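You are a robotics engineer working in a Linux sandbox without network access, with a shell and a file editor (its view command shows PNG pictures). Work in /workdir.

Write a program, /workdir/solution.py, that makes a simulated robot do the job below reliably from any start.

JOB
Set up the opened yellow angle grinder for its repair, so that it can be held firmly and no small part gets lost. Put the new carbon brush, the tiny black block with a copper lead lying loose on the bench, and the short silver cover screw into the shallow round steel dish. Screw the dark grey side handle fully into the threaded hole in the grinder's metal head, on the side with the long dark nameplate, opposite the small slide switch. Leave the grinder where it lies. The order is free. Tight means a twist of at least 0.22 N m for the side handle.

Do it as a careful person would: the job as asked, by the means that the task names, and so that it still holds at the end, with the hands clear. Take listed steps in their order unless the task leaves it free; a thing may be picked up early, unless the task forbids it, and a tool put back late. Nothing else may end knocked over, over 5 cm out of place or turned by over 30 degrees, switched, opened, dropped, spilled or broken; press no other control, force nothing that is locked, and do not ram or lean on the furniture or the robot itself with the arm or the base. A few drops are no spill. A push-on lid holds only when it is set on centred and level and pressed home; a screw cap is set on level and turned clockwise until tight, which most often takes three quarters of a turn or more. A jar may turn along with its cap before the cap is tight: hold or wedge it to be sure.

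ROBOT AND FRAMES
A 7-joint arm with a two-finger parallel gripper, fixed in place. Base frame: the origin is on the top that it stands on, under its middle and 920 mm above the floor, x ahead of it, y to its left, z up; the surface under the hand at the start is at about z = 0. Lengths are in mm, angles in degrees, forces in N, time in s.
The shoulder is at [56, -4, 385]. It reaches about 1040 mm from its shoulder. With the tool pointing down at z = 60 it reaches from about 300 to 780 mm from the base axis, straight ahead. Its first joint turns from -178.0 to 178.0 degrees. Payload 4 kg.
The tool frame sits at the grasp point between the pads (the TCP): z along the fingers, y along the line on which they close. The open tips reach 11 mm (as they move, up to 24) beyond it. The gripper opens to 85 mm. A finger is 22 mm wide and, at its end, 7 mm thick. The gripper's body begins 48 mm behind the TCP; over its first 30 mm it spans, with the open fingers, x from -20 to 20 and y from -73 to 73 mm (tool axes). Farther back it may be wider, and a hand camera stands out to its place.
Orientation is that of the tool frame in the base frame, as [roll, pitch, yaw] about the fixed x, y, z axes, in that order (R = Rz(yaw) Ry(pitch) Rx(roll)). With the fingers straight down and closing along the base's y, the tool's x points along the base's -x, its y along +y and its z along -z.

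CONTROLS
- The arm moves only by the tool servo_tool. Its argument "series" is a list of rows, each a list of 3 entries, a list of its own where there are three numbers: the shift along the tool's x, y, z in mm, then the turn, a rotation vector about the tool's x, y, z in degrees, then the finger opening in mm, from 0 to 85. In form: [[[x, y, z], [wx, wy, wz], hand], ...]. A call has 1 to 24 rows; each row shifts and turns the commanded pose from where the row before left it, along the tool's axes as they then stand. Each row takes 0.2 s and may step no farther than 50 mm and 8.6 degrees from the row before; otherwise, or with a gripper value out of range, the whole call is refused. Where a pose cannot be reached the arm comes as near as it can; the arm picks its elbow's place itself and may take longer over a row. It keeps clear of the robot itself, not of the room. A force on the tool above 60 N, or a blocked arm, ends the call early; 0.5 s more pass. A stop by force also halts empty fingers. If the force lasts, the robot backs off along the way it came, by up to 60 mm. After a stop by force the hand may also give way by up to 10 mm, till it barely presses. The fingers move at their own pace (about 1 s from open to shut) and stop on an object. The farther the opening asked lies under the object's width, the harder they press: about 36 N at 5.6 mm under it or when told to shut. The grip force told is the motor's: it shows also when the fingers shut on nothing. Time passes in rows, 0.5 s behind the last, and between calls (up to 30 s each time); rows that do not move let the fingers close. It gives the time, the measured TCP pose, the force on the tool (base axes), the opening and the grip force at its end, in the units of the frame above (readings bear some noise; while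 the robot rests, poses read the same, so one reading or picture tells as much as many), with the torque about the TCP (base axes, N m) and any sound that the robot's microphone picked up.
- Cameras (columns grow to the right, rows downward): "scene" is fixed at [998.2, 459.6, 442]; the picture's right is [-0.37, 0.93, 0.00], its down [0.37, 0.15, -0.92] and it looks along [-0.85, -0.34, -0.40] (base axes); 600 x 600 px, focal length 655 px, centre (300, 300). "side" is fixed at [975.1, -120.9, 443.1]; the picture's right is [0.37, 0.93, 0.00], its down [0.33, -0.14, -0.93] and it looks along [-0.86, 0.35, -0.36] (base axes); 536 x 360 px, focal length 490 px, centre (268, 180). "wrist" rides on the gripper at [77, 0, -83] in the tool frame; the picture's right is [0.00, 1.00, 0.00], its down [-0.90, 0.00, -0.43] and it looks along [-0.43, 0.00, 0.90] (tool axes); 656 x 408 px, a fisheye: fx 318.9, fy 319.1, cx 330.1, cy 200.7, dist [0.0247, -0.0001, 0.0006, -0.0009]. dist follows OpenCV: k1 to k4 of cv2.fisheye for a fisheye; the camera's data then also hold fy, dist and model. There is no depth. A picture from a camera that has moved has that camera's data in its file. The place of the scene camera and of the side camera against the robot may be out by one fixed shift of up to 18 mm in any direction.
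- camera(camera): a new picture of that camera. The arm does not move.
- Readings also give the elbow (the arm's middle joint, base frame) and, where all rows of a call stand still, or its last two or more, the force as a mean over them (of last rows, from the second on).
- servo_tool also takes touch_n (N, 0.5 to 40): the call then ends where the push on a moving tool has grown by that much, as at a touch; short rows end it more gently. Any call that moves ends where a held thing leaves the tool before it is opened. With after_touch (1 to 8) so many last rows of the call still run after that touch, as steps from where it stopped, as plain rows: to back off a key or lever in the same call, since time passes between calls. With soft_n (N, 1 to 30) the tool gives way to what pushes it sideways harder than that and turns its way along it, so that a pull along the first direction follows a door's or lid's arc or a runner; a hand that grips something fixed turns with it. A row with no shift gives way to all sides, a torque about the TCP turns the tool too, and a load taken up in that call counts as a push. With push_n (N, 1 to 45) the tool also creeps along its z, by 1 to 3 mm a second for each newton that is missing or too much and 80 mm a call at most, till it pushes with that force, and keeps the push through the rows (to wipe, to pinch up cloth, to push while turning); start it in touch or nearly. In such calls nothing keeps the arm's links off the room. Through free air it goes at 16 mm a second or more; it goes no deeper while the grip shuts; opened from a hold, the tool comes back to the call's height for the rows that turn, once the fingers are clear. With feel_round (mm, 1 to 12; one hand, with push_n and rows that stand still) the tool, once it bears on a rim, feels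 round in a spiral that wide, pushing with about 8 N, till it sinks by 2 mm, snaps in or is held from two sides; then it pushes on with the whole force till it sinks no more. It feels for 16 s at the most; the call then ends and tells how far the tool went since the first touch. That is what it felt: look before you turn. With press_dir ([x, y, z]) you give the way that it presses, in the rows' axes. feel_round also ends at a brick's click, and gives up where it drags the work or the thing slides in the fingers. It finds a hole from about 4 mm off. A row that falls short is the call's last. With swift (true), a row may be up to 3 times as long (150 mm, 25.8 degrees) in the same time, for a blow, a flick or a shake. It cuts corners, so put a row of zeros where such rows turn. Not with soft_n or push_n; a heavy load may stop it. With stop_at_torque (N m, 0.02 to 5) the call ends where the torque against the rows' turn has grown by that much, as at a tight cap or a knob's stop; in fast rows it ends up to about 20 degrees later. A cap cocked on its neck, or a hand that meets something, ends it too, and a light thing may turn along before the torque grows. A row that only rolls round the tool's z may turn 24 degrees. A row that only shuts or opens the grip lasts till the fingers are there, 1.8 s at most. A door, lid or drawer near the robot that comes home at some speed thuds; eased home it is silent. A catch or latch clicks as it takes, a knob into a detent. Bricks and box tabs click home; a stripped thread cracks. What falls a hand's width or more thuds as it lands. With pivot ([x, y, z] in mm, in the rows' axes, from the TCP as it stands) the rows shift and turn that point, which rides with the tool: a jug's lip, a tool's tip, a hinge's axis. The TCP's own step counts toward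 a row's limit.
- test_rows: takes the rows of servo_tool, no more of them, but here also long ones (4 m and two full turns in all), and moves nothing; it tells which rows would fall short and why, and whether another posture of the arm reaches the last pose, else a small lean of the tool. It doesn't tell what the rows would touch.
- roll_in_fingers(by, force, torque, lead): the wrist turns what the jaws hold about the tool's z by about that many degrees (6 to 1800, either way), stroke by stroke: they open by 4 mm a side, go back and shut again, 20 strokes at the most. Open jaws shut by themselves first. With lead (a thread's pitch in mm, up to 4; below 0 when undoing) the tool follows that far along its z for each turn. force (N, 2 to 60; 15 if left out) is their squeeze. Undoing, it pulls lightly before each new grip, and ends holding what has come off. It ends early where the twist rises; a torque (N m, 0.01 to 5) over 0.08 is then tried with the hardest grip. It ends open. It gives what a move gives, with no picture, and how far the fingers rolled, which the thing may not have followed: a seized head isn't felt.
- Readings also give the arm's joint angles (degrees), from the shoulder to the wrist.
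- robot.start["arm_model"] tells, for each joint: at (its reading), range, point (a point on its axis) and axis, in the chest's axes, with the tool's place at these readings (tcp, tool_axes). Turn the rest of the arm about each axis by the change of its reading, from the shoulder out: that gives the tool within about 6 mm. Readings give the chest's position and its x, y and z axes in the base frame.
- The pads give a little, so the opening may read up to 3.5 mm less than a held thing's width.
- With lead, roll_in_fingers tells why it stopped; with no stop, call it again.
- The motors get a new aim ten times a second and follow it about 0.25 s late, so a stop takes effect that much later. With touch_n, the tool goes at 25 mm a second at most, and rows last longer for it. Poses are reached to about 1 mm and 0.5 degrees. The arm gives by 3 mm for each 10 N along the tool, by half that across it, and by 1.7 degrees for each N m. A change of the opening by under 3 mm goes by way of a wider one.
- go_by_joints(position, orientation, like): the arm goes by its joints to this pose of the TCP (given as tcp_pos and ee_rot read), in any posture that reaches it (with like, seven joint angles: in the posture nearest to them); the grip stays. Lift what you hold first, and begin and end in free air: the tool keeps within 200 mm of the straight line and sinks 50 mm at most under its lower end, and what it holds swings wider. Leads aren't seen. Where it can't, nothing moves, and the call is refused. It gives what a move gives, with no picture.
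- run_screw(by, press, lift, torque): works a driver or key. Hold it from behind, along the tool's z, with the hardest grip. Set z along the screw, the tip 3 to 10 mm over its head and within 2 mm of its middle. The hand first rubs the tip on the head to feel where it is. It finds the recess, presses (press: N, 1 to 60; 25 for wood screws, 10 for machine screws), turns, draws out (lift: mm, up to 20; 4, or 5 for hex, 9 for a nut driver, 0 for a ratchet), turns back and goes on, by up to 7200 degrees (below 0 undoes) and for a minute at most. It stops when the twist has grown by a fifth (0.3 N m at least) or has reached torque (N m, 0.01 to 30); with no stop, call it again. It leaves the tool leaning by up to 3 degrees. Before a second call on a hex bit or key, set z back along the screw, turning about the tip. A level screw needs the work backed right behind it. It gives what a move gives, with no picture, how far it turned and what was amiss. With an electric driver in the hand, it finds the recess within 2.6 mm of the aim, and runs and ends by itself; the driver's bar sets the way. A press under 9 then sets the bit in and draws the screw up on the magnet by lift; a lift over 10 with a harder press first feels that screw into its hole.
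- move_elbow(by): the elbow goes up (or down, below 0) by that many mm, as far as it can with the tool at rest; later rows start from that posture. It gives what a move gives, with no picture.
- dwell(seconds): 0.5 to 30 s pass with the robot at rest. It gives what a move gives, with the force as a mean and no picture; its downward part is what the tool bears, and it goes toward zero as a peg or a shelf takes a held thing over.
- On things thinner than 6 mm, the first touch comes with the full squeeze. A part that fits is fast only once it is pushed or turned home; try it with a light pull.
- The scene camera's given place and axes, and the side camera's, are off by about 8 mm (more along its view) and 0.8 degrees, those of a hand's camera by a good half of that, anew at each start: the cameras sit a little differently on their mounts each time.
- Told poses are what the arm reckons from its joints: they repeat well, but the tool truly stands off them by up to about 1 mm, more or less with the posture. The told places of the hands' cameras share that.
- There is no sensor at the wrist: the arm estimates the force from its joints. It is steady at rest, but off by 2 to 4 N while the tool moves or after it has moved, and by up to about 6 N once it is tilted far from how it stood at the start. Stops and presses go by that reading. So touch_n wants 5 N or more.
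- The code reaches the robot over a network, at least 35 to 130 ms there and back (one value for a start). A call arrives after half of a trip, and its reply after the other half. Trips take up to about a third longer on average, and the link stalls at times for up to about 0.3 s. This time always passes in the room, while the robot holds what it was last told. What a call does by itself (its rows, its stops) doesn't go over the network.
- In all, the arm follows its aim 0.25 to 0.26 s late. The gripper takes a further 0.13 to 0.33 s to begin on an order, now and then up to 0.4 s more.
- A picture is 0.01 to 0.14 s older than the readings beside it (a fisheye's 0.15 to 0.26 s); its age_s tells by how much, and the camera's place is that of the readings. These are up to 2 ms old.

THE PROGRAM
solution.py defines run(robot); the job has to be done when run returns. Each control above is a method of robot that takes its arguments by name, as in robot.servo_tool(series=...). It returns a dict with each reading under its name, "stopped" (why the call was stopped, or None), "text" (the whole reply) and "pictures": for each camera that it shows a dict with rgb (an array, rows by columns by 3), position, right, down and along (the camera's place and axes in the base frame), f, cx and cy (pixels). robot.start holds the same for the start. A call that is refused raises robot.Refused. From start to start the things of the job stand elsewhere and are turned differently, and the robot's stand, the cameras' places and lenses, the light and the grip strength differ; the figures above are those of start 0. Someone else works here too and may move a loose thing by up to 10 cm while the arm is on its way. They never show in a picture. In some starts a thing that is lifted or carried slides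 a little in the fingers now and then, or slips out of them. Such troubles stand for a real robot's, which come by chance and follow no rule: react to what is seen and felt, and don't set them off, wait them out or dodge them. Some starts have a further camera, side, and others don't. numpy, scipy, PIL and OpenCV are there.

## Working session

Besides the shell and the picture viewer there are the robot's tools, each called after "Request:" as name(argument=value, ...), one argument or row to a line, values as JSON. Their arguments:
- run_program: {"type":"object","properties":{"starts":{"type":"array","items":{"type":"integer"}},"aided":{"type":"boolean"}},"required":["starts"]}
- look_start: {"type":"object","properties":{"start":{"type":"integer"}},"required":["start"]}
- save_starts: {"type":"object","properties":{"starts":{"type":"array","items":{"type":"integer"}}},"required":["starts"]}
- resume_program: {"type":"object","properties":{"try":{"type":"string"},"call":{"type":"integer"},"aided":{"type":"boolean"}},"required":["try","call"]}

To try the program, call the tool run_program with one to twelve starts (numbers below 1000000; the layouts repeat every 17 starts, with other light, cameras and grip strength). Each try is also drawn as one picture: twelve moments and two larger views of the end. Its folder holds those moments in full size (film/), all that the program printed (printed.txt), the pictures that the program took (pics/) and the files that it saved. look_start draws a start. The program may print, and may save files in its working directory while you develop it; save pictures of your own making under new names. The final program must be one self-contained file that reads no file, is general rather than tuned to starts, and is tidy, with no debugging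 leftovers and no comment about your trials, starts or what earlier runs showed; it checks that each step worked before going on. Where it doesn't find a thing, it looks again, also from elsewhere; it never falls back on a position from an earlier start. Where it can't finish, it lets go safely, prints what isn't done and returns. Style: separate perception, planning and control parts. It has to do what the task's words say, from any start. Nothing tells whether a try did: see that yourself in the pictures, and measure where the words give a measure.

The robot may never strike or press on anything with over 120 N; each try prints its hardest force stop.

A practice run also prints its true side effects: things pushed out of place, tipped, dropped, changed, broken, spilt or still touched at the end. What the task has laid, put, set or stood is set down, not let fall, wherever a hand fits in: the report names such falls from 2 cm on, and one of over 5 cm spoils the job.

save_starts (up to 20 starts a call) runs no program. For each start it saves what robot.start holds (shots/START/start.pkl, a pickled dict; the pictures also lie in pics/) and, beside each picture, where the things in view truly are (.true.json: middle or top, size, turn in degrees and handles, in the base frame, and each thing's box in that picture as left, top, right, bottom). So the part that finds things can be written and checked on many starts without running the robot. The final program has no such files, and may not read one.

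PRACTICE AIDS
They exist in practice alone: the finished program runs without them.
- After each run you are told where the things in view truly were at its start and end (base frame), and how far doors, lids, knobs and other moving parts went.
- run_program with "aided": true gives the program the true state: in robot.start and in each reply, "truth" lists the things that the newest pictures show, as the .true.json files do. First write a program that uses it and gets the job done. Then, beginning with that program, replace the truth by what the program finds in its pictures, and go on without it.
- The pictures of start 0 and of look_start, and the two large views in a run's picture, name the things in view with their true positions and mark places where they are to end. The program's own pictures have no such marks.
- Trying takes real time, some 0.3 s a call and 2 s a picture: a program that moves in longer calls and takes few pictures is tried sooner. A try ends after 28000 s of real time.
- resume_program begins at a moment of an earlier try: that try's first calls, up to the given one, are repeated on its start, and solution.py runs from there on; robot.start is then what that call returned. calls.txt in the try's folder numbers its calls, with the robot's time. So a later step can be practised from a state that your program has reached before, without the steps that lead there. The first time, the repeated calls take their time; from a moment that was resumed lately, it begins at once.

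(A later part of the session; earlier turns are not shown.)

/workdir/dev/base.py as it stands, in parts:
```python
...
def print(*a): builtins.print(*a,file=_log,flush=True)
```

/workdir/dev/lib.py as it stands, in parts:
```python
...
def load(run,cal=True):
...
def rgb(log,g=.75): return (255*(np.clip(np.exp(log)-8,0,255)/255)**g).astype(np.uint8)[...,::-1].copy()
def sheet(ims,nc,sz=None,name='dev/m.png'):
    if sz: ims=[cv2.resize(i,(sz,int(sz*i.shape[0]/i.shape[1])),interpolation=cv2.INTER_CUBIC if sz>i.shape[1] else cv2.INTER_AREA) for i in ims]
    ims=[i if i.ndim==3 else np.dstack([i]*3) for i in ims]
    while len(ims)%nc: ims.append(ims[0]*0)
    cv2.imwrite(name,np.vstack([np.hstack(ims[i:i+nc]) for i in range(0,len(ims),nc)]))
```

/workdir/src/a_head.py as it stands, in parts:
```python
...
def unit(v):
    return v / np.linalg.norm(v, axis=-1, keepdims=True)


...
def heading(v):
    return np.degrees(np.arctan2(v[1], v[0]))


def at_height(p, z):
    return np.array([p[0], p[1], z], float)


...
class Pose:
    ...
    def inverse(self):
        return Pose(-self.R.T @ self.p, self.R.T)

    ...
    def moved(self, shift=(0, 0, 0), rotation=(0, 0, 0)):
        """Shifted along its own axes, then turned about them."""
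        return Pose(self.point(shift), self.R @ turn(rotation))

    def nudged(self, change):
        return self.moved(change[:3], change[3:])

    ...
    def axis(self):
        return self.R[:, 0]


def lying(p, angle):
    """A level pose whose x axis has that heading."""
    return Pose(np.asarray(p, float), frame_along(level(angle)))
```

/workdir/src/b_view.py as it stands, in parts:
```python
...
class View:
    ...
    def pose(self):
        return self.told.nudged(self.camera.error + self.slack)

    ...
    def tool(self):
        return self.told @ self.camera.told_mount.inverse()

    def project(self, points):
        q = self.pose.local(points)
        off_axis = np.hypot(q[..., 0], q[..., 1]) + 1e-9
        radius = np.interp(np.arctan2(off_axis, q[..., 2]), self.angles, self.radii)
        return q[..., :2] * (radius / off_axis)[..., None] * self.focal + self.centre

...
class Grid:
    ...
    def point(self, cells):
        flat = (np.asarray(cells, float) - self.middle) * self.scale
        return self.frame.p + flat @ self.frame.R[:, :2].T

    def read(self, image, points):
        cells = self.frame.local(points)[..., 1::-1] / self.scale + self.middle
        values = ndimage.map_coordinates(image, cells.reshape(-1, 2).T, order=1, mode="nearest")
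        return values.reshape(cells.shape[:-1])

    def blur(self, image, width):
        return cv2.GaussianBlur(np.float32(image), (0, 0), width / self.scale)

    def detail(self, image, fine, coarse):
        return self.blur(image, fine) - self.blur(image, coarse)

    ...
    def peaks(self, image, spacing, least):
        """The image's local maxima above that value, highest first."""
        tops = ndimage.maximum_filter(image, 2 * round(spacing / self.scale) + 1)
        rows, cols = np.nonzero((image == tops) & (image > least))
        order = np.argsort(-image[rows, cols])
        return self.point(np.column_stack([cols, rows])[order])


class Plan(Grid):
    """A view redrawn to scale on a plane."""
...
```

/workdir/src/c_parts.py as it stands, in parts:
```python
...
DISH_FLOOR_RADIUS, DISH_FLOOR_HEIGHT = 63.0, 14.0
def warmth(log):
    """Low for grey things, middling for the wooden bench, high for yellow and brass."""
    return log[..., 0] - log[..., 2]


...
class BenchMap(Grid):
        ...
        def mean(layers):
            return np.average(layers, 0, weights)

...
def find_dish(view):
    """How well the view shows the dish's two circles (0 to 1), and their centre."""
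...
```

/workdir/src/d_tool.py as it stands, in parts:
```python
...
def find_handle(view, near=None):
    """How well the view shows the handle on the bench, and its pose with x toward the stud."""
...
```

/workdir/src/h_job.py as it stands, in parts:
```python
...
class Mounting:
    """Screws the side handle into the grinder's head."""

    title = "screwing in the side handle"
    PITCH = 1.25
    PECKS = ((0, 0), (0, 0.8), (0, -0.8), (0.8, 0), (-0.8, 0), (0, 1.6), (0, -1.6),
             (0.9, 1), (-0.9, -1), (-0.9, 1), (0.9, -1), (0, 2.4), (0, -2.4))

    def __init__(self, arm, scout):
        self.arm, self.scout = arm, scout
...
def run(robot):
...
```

View /workdir/dev/m.png

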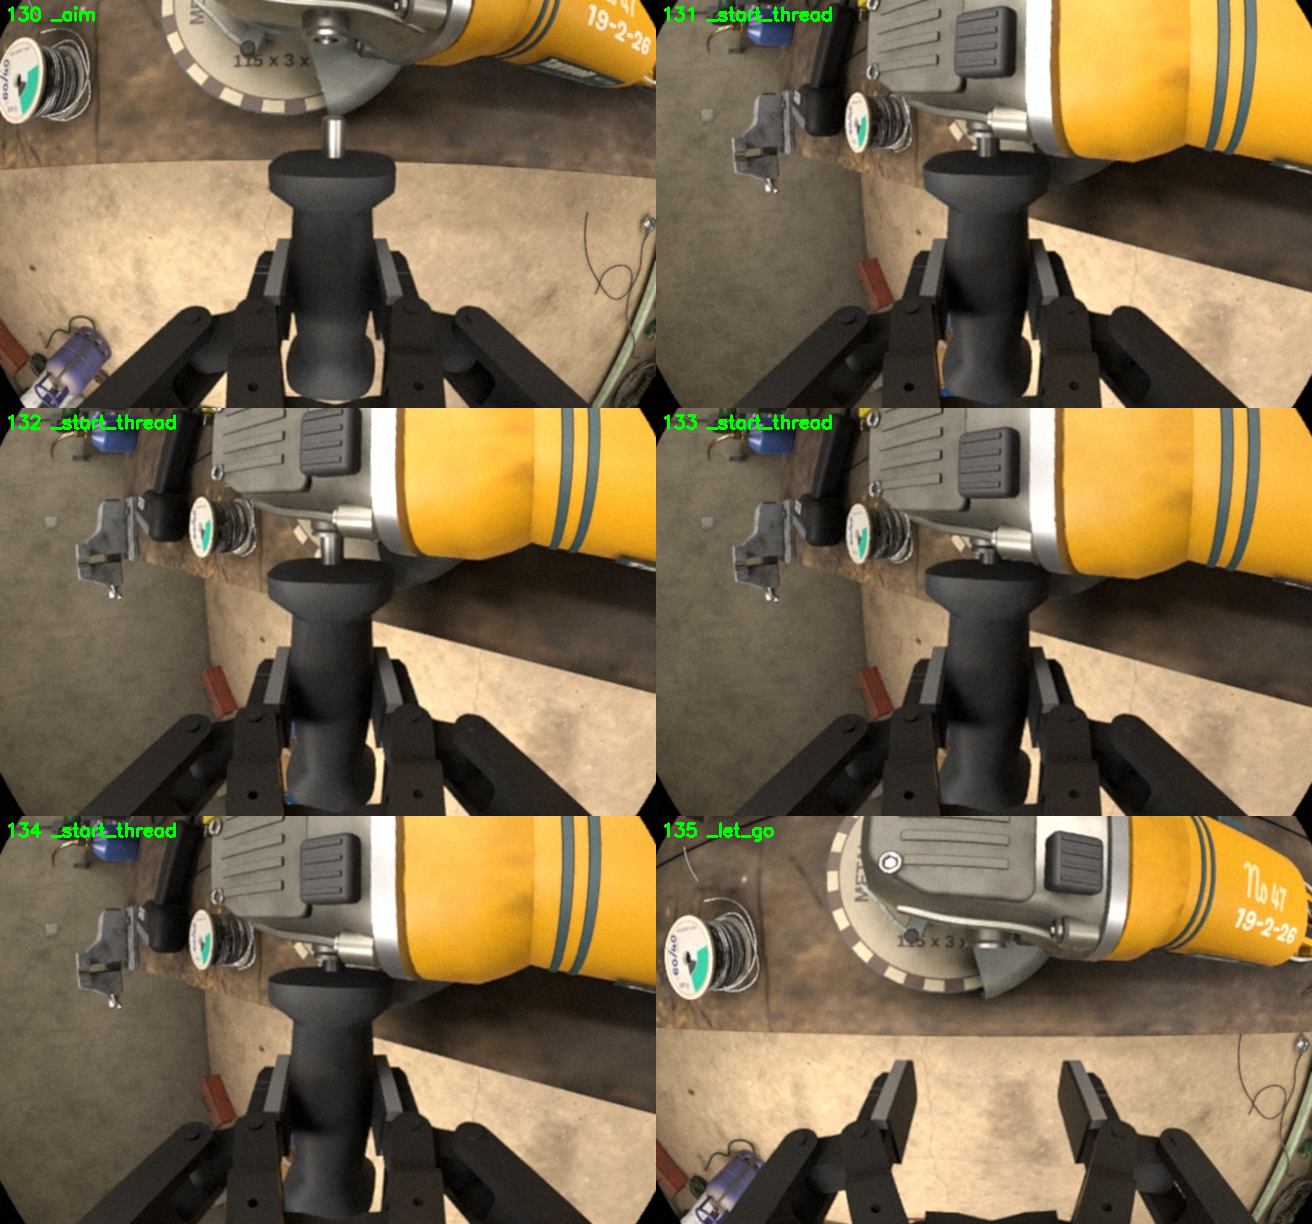

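```bash
cd /workdir
grep -v -E "carbon brush \[|cover screw \[" runs/012_start14/log.txt | cut -c1-170 | head -42; python3 -c "
exec(open('dev/lib.py').read())
ims=[]
for r in ('012_start1','012_start14'):
    S,c=load('runs/'+r); idx=[i for i,s in enumerate(S) if s['tag']=='count_in_dish'];print(idx)
    for i in [idx[6]-1]+idx[6:8]:
        s=S[i];d=np.array(s['T']['steel parts dish']['centre']);print(i,[np.array(s['T'][k]['centre'])-d for k in('cover screw','new carbon brush') if k in s['T']])
        ims.append(rgb(Plan(s['v'],lying(at_height(d,17),0),75,.35).log,1))
os.system('rm -f dev/m.png');sheet(ims,3)
"
```

```text
[9 19s #3] bare 61 [0, 0, 0, 0, 0, 0, 0, 0, 0, 1, 1, 2, 4, 6, 10, 13, 17, 21, 23, 23, 21, 18, 14, 10, 7]
[19 42s #8] calib [-1.66 -0.76 -5.44 -0.2   0.42 -0.32] 5836 0.23 [0.16 0.2  0.15 0.03 0.05 0.04]
[19 42s #8] guesses find_grinder [14872.5  14613.75 12181.5  11187.   10820.25  9135.       0.       0.       0.  ]
[21 52s #9] grinder [516.85  65.02  50.  ] -134.58
[23 54s #10] grinder [513.49  61.04  50.  ] -134.43
[23 54s #10] guesses find_handle [0.64 0.63 0.57 0.49 0.46 0.4  0.39 0.36 0.29]
[25 62s #11] handle 0.81 [376.22 133.22  21.  ] -44.5
[25 62s #11] guesses find_dish [0.79 0.7  0.53 0.44 0.32 0.3  0.28 0.25 0.24]
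[27 68s #12] dish 0.7 [331.49 502.87   0.  ]
[28 71s #12] TRUTH steel parts dish [370.0, 536.0, 21.0] 174.0 0
[31 73s #14] sharp [ 22.4  -42.4    2.17] [-24.   -11.6    1.88] [-34.     5.6    1.74] [-40.8   28.     1.36]
[31 73s #14] pinch [581.81 344.72   0.  ] 126.67 -53.33
[35 83s #15] touched [582.  345.8  23.4]
[37 86s #15] gripped 14.4 [582.  345.7  25.4] [1.04 0.59 0.8 ]
[39 91s #16] overdish 0.5 [371.63 536.99   0.  ] 14.4
[41 93s #17] overdish 0.62 [370.61 535.84   0.  ] 14.4
[43 98s #17] set [359.4 558.5  39.4]
[49 106s #18] dish 0.71 [371.25 537.72   0.  ]
[53 110s #20] sharp [-11.2   12.8    3.01] [ 17.6  -58.4    1.52] [-3.6  60.8   1.44] [ 38.   -47.6    1.44]
[55 112s #21] dish 0.73 [370.38 537.08   0.  ]
[59 116s #23] sharp [-11.2   14.     3.22] [ 16.  -58.8   1.5] [-41.2  -44.8    1.28] [-44.8   41.2    1.26]
[59 116s #23] pinch [552.22 270.76   0.  ] 160.0 -20.0
[63 126s #24] touched [553.6 271.6  23.3]
[65 128s #24] gripped 7.6 [553.3 271.3  25.3] [0.5  0.16 1.08]
[67 133s #25] overdish 0.67 [370.09 536.02   0.  ] 7.6
[69 138s #25] set [393.9 537.   39. ]
[75 146s #26] dish 0.71 [370.38 537.74   0.  ]
[79 151s #28] sharp [-6.8  23.2   3.29] [ 10.4  -60.     1.44] [ 28.8  -53.6    1.39] [-58.    18.8    1.33]
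[79 151s #28] FAILED putting the cover screw into the dish it is not seen in the dish
[84 155s #29] dish 0.72 [371.11 537.46   0.  ]
[88 159s #31] sharp [-11.2   13.2    3.21] [ 10.8  -60.     1.64] [-41.2  -44.8    1.43] [-14.4  -59.2    1.36]
[163 328s #66] pinch [310.85 -82.37   0.  ] 160.0 -20.0
[167 337s #67] touched [310.3 -82.   23.6]
[169 340s #67] gripped 0.0 [310.2 -81.9  25.2] [-0.56 -0.7   1.7 ]
[170 341s #67] FAILED putting the cover screw into the dish the fingers missed it
[176 352s #68] dish 0.72 [371.14 536.86   0.  ]
[180 356s #70] sharp [-6.8 22.8  3.2] [ 24.8  -55.6    1.67] [20.4   0.8   1.53] [-40.8  -45.2    1.43]
[199 398s #78] FAILED putting the cover screw into the dish the fingers can't get at it
[204 406s #79] dish 0.73 [370.98 537.43   0.  ]
[208 410s #81] sharp [-8.4  24.8   3.12] [21.6   0.    1.79] [ 22.   -56.8    1.58] [-12.8  -59.6    1.41]
[295 607s #122] FAILED putting the cover screw into the dish the cover screw was not found
[300 615s #123] grinder [514.37  61.86  50.  ] -134.47
[14, 15, 19, 20, 22, 23, 27, 28, 30, 31, 68, 69, 89, 90, 110, 111, 122, 123]
26 [array([24.,  0., -4.]), array([-15.,  19.,  -4.])]
27 [array([24.,  0., -4.]), array([-15.,  19.,  -4.])]
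28 [array([24.,  0., -4.]), array([-15.,  19.,  -4.])]
[13, 14, 19, 20, 22, 23, 27, 28, 30, 31, 69, 70, 80, 81]
26 [array([19., -3., -4.]), array([-11.,  23.,  -4.])]
27 [array([19., -3., -4.]), array([-11.,  23.,  -4.])]
28 [array([19., -3., -4.]), array([-11.,  23.,  -4.])]
```

View /workdir/dev/m.png

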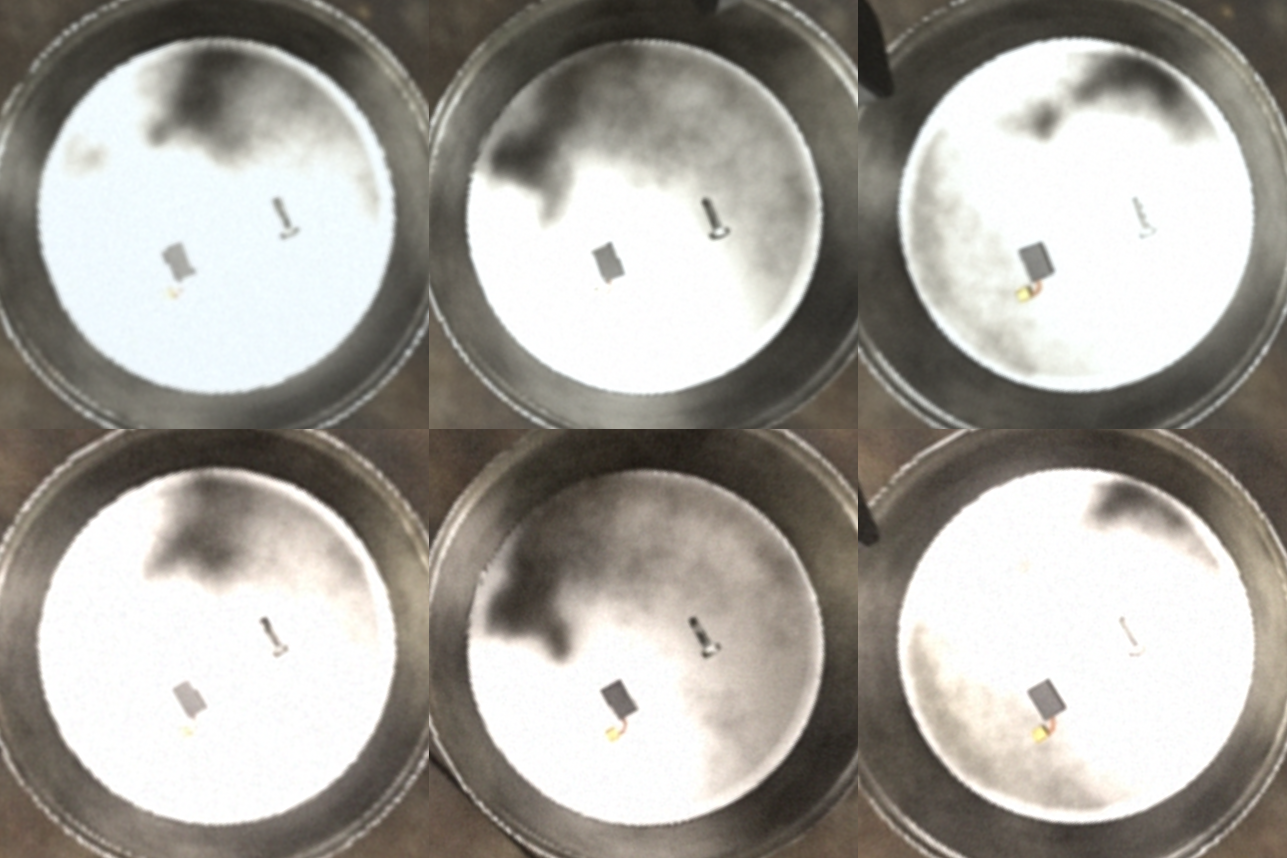

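```bash
cd /workdir && cat > dev/t_dish.py <<'E'
exec(open('dev/lib.py').read())
def meas(view,dish):
    frame=lying(at_height(dish, DISH_FLOOR_HEIGHT + 3), 0)
    plan = Plan(view, frame, DISH_FLOOR_RADIUS + 5, 0.4)
    corners = cv2.cornerMinEigenVal(plan.detail(plan.grey, 0.5, 1.1), 21)
    a=np.sqrt(plan.blur(corners.clip(0), 2)) * plan.seen
    return plan,a
for r in sys.argv[1:]:
    S,c=load('runs/'+r); idx=[i for i,s in enumerate(S) if s['tag']=='count_in_dish'][::2]
    for i in idx:
        d=find_dish(S[i-1]['v'])[1]
        if r=='012_start14' and i==13: continue
        M=[meas(S[j]['v'],d) for j in (i-1,i,i+1)];plan=M[0][0]
        inside = np.linalg.norm(plan.points - plan.frame.p, axis=-1) < DISH_FLOOR_RADIUS - 8
        sharp=np.median([m[1] for m in M],0)*inside
        print(r,i,*[np.append(p[:2] - d[:2], plan.read(sharp, p) * 100) for p in plan.peaks(sharp, 14, 0)[:4]])
E
python3 dev/t_dish.py 012_start1 012_start14
```

```text
012_start1 14 [ -2.4  -54.8    0.98] [-54.    -9.2    0.48] [ 53.6  -12.     0.43] [ 4.4 54.8  0.3]
012_start1 19 [-14.4   11.2    3.02] [  0.4  -54.8    0.83] [ 31.2  -45.2    0.63] [-53.6  -12.     0.48]
012_start1 22 [-14.4   12.8    2.92] [ -1.6  -54.8    0.94] [ 32.4  -44.4    0.67] [-54.    -9.2    0.48]
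012_start1 27 [-13.6   10.8    2.84] [25.2   4.4   2.35] [ -2.8  -54.8    0.92] [-53.2 -13.6   0.5]
012_start1 30 [-14.8   12.4    2.83] [20.4  -5.2   2.06] [ -2.   -54.8    1.08] [ 31.2  -45.2    0.68]
012_start1 68 [-13.2   10.8    2.83] [26.4   4.    2.29] [  0.4  -54.8    1.12] [ 32.4  -44.4    0.66]
012_start1 89 [-14.4   12.8    2.89] [25.2   5.6   1.98] [  0.   -54.8    0.97] [-46.   -30.     0.62]
012_start1 110 [-14.    10.8    2.86] [24.8   4.8   1.99] [ -4.   -54.8    0.88] [-54.   -10.     0.49]
012_start1 122 [-13.6   11.2    2.85] [24.8   4.    1.71] [ -2.4  -54.8    0.91] [ 34.   -43.2    0.66]
012_start14 19 [-11.2   12.8    3.01] [ 11.2  -53.6    0.95] [ -2.8  -32.8    0.75] [-54.8   -4.4    0.61]
012_start14 22 [-11.2   14.     3.22] [ -9.6  -54.     0.95] [-54.8  -2.    0.5] [10.4  54.    0.36]
012_start14 27 [-6.8  23.2   3.29] [16.8  -9.6   2.87] [ -5.6  -54.4    0.92] [-54.8   -4.4    0.67]
012_start14 30 [-11.2   13.2    3.21] [21.2   0.    2.63] [  4.4  -54.8    0.93] [ 22.   -50.4    0.89]
012_start14 69 [-6.8 22.8  3.2] [21.6   0.4   3.06] [  7.2  -54.4    0.99] [-54.8   -4.4    0.62]
012_start14 80 [-8.4  24.8   3.12] [21.6   0.    2.78] [ 10.4 -54.    0.8] [ -2.4  -32.4    0.76]
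```

```bash
cd /workdir && python3 -c "
exec(open('dev/lib.py').read())
ims=[]
for r,i in (('006_start0',0),('012_start14',129),('012_start1',130)):
    S=pickle.load(open('runs/'+r+'/shots.pkl','rb'));print(len(S),[s['tag'] for s in S[:3]],S[i]['pic']['rgb'].shape)
    im=S[i]['pic']['rgb'][90:408,230:430,::-1]
    ims.append(cv2.resize((255*(im/255.)**.55).astype(np.uint8),None,fx=2.6,fy=2.6,interpolation=cv2.INTER_CUBIC))
os.system('rm -f dev/m.png');sheet(ims,3)
"; ls runs/003_start0 runs/004_start0 runs/005_start0
```

```text
14 ['resume', '66', '65'] (408, 656, 3)
146 ['_survey', '_survey', '_survey'] (408, 656, 3)
145 ['_survey', '_survey', '_survey'] (408, 656, 3)
runs/003_start0:
cal.npy
calls.txt
film
film.png
pics
printed.txt
shots.pkl
solution.py

runs/004_start0:
cal.npy
calls.txt
film
film.png
pics
printed.txt
shots.pkl
solution.py

runs/005_start0:
cal.npy
calls.txt
film
film.png
log.txt
pics
printed.txt
shots.pkl
solution.py
```

View /workdir/dev/m.png

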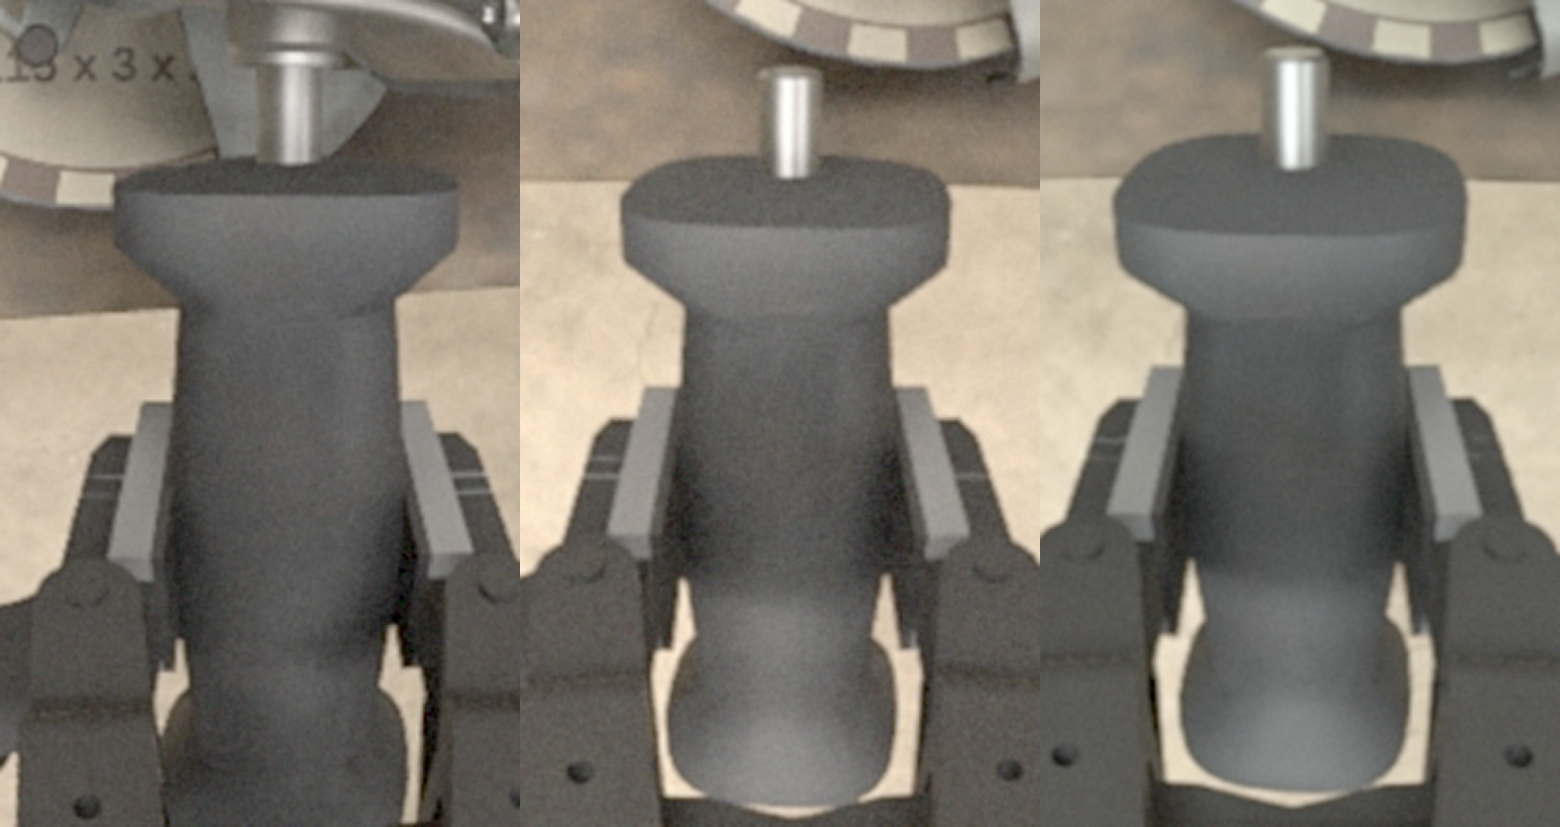

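```bash
cd /workdir && cat > dev/t_shape.py <<'E'
exec(open('dev/lib.py').read())
from scipy.spatial import cKDTree
def section(a,n):
    c,s=np.cos(a),np.sin(a);k=(abs(c)**n+abs(s)**n)**(-1/n);return c*k,s*k
def skin(prof,n,u,a):
    x=np.interp(u,np.arange(len(prof)),prof[:,0]);r=np.interp(u,np.arange(len(prof)),prof[:,1]);c,s=section(a,n)
    return np.stack(np.broadcast_arrays(x,r*c,r*s),-1)
def contour(view,pose,prof,n):
    u=np.concatenate([np.linspace(i,i+1,int(np.linalg.norm(prof[i+1]-prof[i]))+1,endpoint=False) for i in range(len(prof)-1)]+[[len(prof)-1]])
    U,A=np.meshgrid(u,np.radians(np.arange(0,360,2.5)),indexing='ij')
    px=view.project(pose.point(skin(prof,n,U,A)));K=8
    m=np.zeros((520*K,656*K),np.uint8)
    for p,q in zip(px,px[1:]): cv2.fillConvexPoly(m,cv2.convexHull(np.int32(np.round(K*np.vstack([p,q])))),1)
    c=max(cv2.findContours(m,cv2.RETR_EXTERNAL,cv2.CHAIN_APPROX_NONE)[0],key=len)[:,0]/K
    t=unit(np.roll(c,-12,0)-np.roll(c,12,0));nr=np.column_stack([-t[:,1],t[:,0]])
    d,j=cKDTree(c).query(px.reshape(-1,2));k=np.nonzero(d<0.09)[0]
    _,f=np.unique(j[k]//16,return_index=True);k=k[f]
    return U.ravel()[k],A.ravel()[k],px.reshape(-1,2)[k],nr[j[k]]
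def edges(view,px,nr,reach):
    steps=np.arange(-reach-2,reach+2.01,.1)
    P=np.float32(px[:,None]+steps[:,None]*nr[:,None])
    log=cv2.remap(view.log,P,None,cv2.INTER_CUBIC,borderMode=cv2.BORDER_REPLICATE)
    red=np.exp(log[...,0])**GAM
    rise=ndimage.gaussian_filter1d(red,8,order=1)[:,20:-20]*10
    f=rise.argmax(1);st=rise.max(1)/red[:,:20].mean(1)
    ok=(st>0.08*GAM)&(f>0)&(f<rise.shape[1]-1)&(px[:,1]<404)&(px[:,1]>3)
    return px+steps[20+f,None]*nr,ok,st
GAM=float(sys.argv[1])
items=[]
def add(run,i,pose,free):
    items.append(dict(v=D[run][i]['v'],pose=pose,free=np.array(free,float),name=f'{run[:3]}{run[9:]}#{i}',s=D[run][i]))
D={r:load('runs/'+r)[0] for r in('012_start1','012_start14','010_start4','010_start8','010_start12','010_start14')}
for r,ii,p in(('012_start1',(129,130,131),11.3),('012_start14',(128,129,130),6.4)):
    for i in ii: add(r,i,lying(D[r][i]['T']['side handle']['centre'],-44.6).moved(rotation=[0,-p,0]),[5,5,5,.01,5,2])
for r,i in(('012_start1',128),('012_start14',127),('012_start1',127),('012_start14',126)):
    add(r,i,find_handle(D[r][i]['v'],lying(D[r][i]['T']['side handle']['centre'],-45))[1],[5,5,.3,.01,.2,2])
prof0=np.array([(-59,17),(-56,21),(-50,21),(-42,14.3),(-22,15.8),(-4,16.6),(12,15.5),(28,14),(37,21),(44,21.)]);prof=prof0.copy();n=2.3
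for reach in(6,4,3,2,2):
    for it in items:
        u,a,px,nr=contour(it['v'],it['pose'],prof,n);e,ok,st=edges(it['v'],px,nr,reach)
        x=skin(prof,n,u,a)[:,0]
        if it['free'][2]>1: ok&=(x>14)|(x<-27)
        it['d']=u[ok],a[ok],e[ok],nr[ok]
    def res(p,split=False):
        pr=prof+p[:prof.size].reshape(-1,2);nn=n+p[prof.size];out=[]
        for it,c in zip(items,p[prof.size+1:].reshape(-1,6)):
            u,a,e,nr=it['d'];out.append(((it['v'].project(it['pose'].nudged(c).point(skin(pr,nn,u,a)))-e)*nr).sum(1))
            if not split:
                out.append(.3*c/it['free'])
                if it['free'][2]<1: out.append(np.repeat((it['pose'].nudged(c).point([[44,0,0],[-53,0,0]])[:,2]-21)*.3,20))
        if split: return out
        return np.concatenate(out+[(pr-prof0).ravel()*.05,np.repeat(pr[0,0]+59,10)])
    f=least_squares(res,np.zeros(prof.size+1+6*len(items)),loss='cauchy',f_scale=reach/6,max_nfev=25);R=res(f.x,True)
    prof=prof+f.x[:prof.size].reshape(-1,2);n+=f.x[prof.size]
    for it,c in zip(items,f.x[prof.size+1:].reshape(-1,6)): it['pose']=it['pose'].nudged(c)
print(prof.T,n)
ims=[]
for it,r in zip(items,R):
    P=it['pose'];h=it['v'].tool.inverse()@P
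    print(it['name'],len(r),np.median(abs(r)).round(2),np.median(r).round(2),P.p,P.p-it['s']['T']['side handle']['centre'],round(heading(P.axis),1),np.degrees(np.arcsin(P.axis[2])).round(1),'tip',h.point([59,0,0]))
    im=cv2.resize(rgb(it['v'].log,.55),None,fx=3,fy=3,interpolation=cv2.INTER_CUBIC)
    for q in contour(it['v'],P,prof,n)[2]: cv2.circle(im,tuple(np.int32(q*3+1.5)),1,(0,255,0),-1)
    for x in(prof[-1,0],59):
        for q in it['v'].project(P.point([(x,3.8*np.cos(a),3.8*np.sin(a)) for a in np.arange(0,6.3,.3)])): cv2.circle(im,tuple(np.int32(q*3+1.5)),1,(0,0,255),-1)
    ims.append(im[240:,740:1240])
os.system('rm -f dev/m.png');sheet([ims[k] for k in(1,4,6)],3)
E
time python3 dev/t_shape.py 2.2;  python3 dev/t_shape.py 1
```

```text
[[-59.01 -51.75 -45.7  -34.9  -22.38   1.52  13.69  30.22  41.36  49.59]
 [ 10.84  21.38  21.18  14.85  15.43  17.07  15.34  13.97  19.29  19.44]] 2.6232427229513924
0121#129 131 0.3 0.09 [560.6  -48.41  54.14] [-2.4   3.59  3.14] -44.2 -1.9 tip [-52.87   0.39  -3.1 ]
0121#130 119 0.29 -0.03 [ 506.28 -106.85   52.86] [-1.72  2.15  2.86] -44.6 -4.0 tip [-55.44   0.03  -0.8 ]
0121#131 115 0.3 0.01 [534.38 -78.15  52.99] [-1.62  2.85  2.99] -44.6 -3.4 tip [-54.69  -0.    -1.45]
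01214#128 108 0.22 -0.04 [601.5  -14.77  49.11] [-0.5   2.23  3.11] -44.8 2.1 tip [-53.5   -0.36  -5.78]
01214#129 118 0.23 -0.04 [545.39 -71.83  48.13] [-0.61  2.17  3.13] -45.0 2.2 tip [-53.72  -0.44  -5.71]
01214#130 128 0.28 0.04 [573.47 -42.95  49.29] [-1.53  2.05  3.29] -45.0 2.5 tip [-52.98  -0.44  -6.14]
0121#128 178 0.31 -0.07 [336.87 101.58  21.03] [-3.13  3.58  0.03] -45.4 0.0 tip [44.81  0.23 76.77]
01214#127 167 0.34 -0.09 [372.59 136.69  21.19] [-3.41  3.69  0.19] -45.5 0.1 tip [43.91  1.01 76.25]
0121#127 120 0.48 0.24 [337.36 101.61  20.88] [-2.64  3.61 -0.12] -44.7 0.1 tip [ 13.34  49.68 154.35]
01214#126 130 0.31 -0.03 [373.32 136.91  20.99] [-2.68  3.91 -0.01] -44.8 0.2 tip [ 20.91  48.74 145.66]
[[-59.   -55.31 -49.32 -38.24 -22.08  -2.24   8.6   29.04  35.48  46.45]
 [ 15.52  21.24  21.07  14.82  15.61  16.96  15.55  13.46  18.61  19.04]] 2.5533019262632153
0121#129 109 0.21 0.04 [562.93 -50.46  54.13] [-0.07  1.54  3.13] -44.8 -1.5 tip [-55.82  -0.08  -4.19]
0121#130 131 0.35 -0.08 [ 508.59 -109.36   52.07] [ 0.59 -0.36  2.07] -44.0 -2.7 tip [-58.74   0.48  -2.06]
0121#131 120 0.3 0.01 [536.18 -80.02  52.44] [0.18 0.98 2.44] -44.5 -1.3 tip [-56.98   0.1   -3.58]
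01214#128 108 0.27 -0.02 [603.12 -16.44  49.  ] [1.12 0.56 3.  ] -44.7 4.7 tip [-55.09  -0.31  -8.74]
01214#129 120 0.33 0.07 [546.14 -72.69  48.96] [0.14 1.31 3.96] -44.9 4.6 tip [-54.01  -0.44  -9.12]
01214#130 119 0.34 0.03 [575.08 -44.73  49.4 ] [0.08 0.27 3.4 ] -44.8 4.6 tip [-54.73  -0.39  -8.83]
0121#128 173 0.26 -0.07 [339.33  99.11  21.08] [-0.67  1.11  0.08] -45.4 -0.1 tip [48.21  0.29 77.56]
01214#127 158 0.28 -0.07 [374.8  134.5   21.08] [-1.2   1.5   0.08] -45.6 0.0 tip [46.91  1.07 77.06]
0121#127 118 0.38 0.11 [340.04  98.9   20.95] [ 0.04  0.9  -0.05] -44.9 -0.0 tip [ 14.82  53.2  154.31]
01214#126 128 0.3 0.04 [375.76 134.34  20.95] [-0.24  1.34 -0.05] -45.0 0.2 tip [ 21.99  52.13 145.83]
real	0m13.818s
user	0m18.509s
sys	0m2.328s
```

View /workdir/dev/m.png

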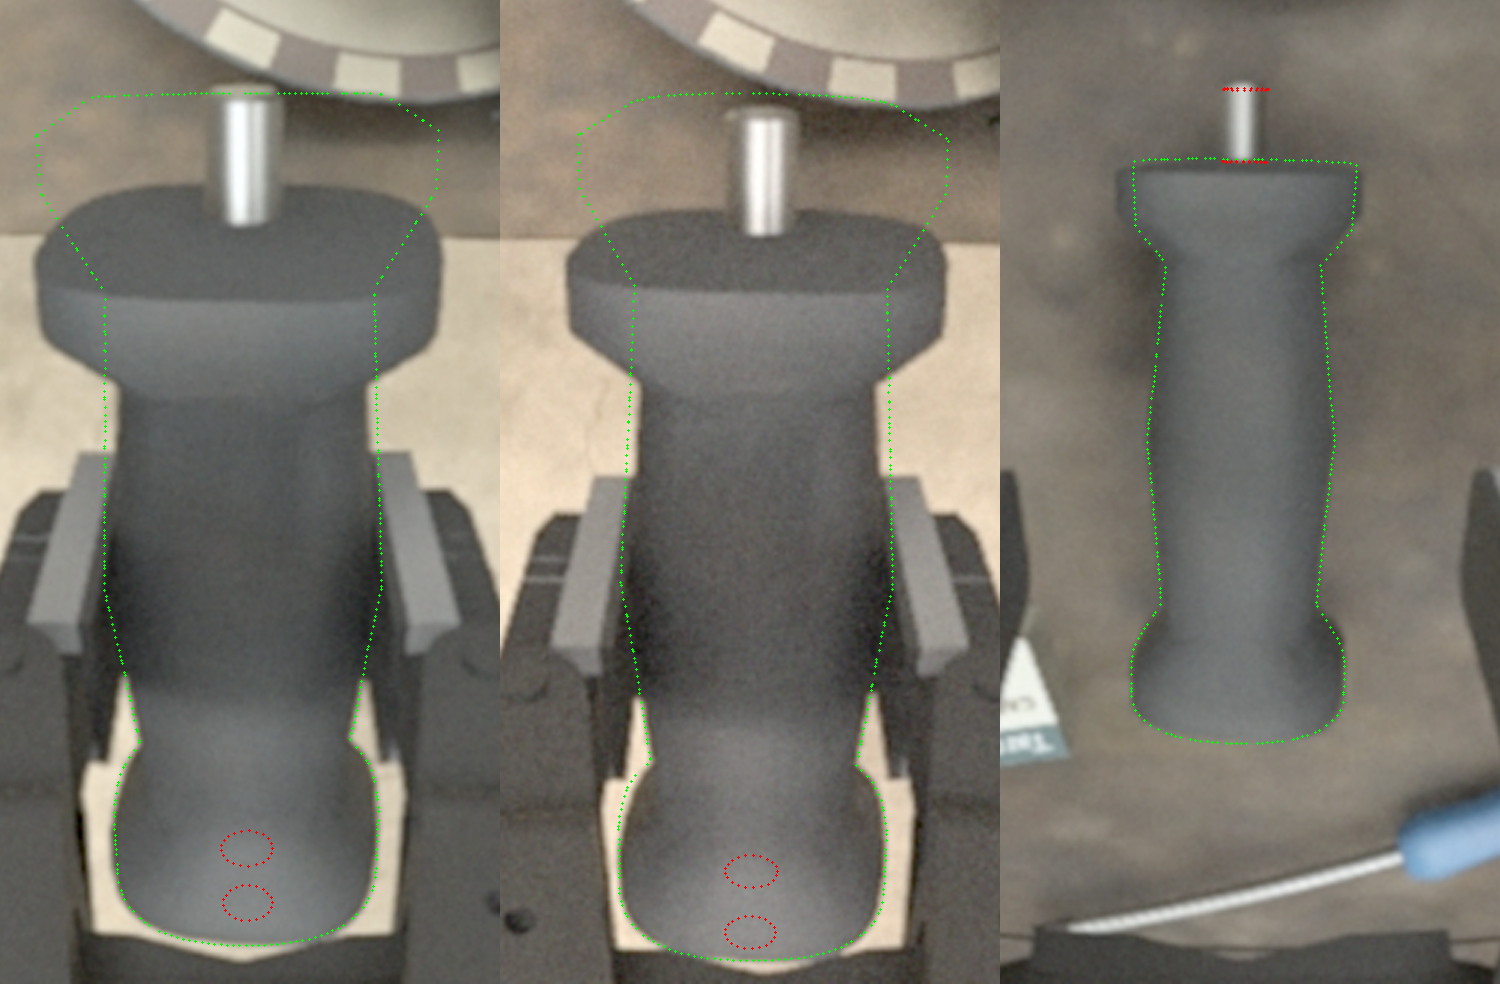

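```bash
cd /workdir && python3 - <<'E'
s=open('dev/t_shape.py').read()
s=s.replace("['centre'],-44.6)","['centre'],135.4)")
s=s.replace("def edges(view,px,nr,reach):","def edges(view,px,nr,reach,bench):").replace("    rise=ndi","    if bench: red=np.exp(log[...,0]+2*warmth(log))\n    rise=ndi").replace("px,nr,reach)\n        x=","px,nr,reach,it['free'][2]<1)\n        x=")
s=s.replace("(-59,17),(-56,21),(-50,21),(-42,14.3)","(-59,15.5),(-55.3,21),(-49.3,21),(-38,14.7)")
open('dev/t_shape.py','w').write(s)
E
python3 dev/t_shape.py 2.2;  python3 dev/t_shape.py 1
```

```text
[[-59.   -57.16 -50.34 -41.87 -10.22  -5.32   5.38  28.35  35.62  42.83]
 [ 19.13  21.57  21.08  14.36  16.43  16.68  16.02  13.91  21.02  20.93]] 2.7929258224872306
0121#129 225 0.29 -0.01 [562.91 -50.63  50.82] [-0.09  1.37 -0.18] 135.7 12.1 tip [60.29 -0.02 10.49]
0121#130 223 0.3 -0.01 [ 506.94 -107.72   49.79] [-1.06  1.28 -0.21] 135.7 11.8 tip [60.27  0.02 10.49]
0121#131 228 0.29 -0.03 [535.48 -79.49  49.84] [-0.52  1.51 -0.16] 135.7 11.8 tip [60.29  0.01 10.46]
01214#128 216 0.25 -0.01 [601.69 -15.02  46.4 ] [-0.31  1.98  0.4 ] 135.7 6.7 tip [61.65 -0.15 16.34]
01214#129 217 0.23 -0.01 [545.4  -72.02  45.55] [-0.6   1.98  0.55] 135.6 6.7 tip [61.62 -0.12 16.37]
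01214#130 219 0.21 -0.0 [573.89 -43.59  46.46] [-1.11  1.41  0.46] 135.6 6.7 tip [61.63 -0.14 16.34]
0121#128 215 0.33 -0.03 [341.23  97.52  21.22] [ 1.23 -0.48  0.22] -44.7 0.2 tip [50.73 -0.59 77.65]
01214#127 215 0.37 -0.1 [377.07 132.61  21.38] [ 1.07 -0.39  0.38] -44.8 0.2 tip [49.9   0.05 77.2 ]
0121#127 133 0.46 0.26 [341.76  97.32  20.82] [ 1.76 -0.68 -0.18] -45.4 -0.1 tip [ 15.47  55.48 154.53]
01214#126 161 0.37 0.19 [377.54 132.51  20.81] [ 1.54 -0.49 -0.19] -45.4 -0.0 tip [ 22.51  54.65 146.25]
[[-59.   -57.28 -50.87 -41.62 -11.17  -5.63   4.25  28.31  35.64  43.07]
 [ 19.24  21.47  21.    14.29  16.37  16.7   16.04  13.86  21.11  20.95]] 2.7642809973202485
0121#129 223 0.28 -0.03 [563.12 -50.85  50.11] [ 0.12  1.15 -0.89] 135.7 11.8 tip [59.85 -0.03 11.49]
0121#130 218 0.29 -0.01 [ 507.15 -107.92   49.11] [-0.85  1.08 -0.89] 135.7 11.4 tip [59.84  0.03 11.52]
0121#131 220 0.27 -0.01 [535.71 -79.7   49.08] [-0.29  1.3  -0.92] 135.7 11.4 tip [59.82  0.02 11.54]
01214#128 217 0.21 -0.01 [601.93 -15.26  45.65] [-0.07  1.74 -0.35] 135.6 6.3 tip [61.12 -0.11 17.48]
01214#129 215 0.22 -0.01 [545.64 -72.23  44.77] [-0.36  1.77 -0.23] 135.6 6.2 tip [61.1  -0.07 17.55]
01214#130 215 0.23 -0.02 [574.14 -43.8   45.75] [-0.86  1.2  -0.25] 135.6 6.2 tip [61.13 -0.11 17.44]
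0121#128 244 0.42 -0.1 [341.33  97.42  21.47] [ 1.33 -0.58  0.47] -44.8 0.5 tip [50.99 -0.52 77.11]
01214#127 236 0.48 -0.17 [377.09 132.61  21.33] [ 1.09 -0.39  0.33] -44.9 0.3 tip [49.92  0.1  77.19]
0121#127 159 0.47 0.15 [341.97  97.23  20.89] [ 1.97 -0.77 -0.11] -45.1 -0.2 tip [ 15.95  55.48 154.58]
01214#126 170 0.33 0.23 [377.53 132.46  20.71] [ 1.53 -0.54 -0.29] -45.2 0.0 tip [ 22.64  54.62 146.32]
```

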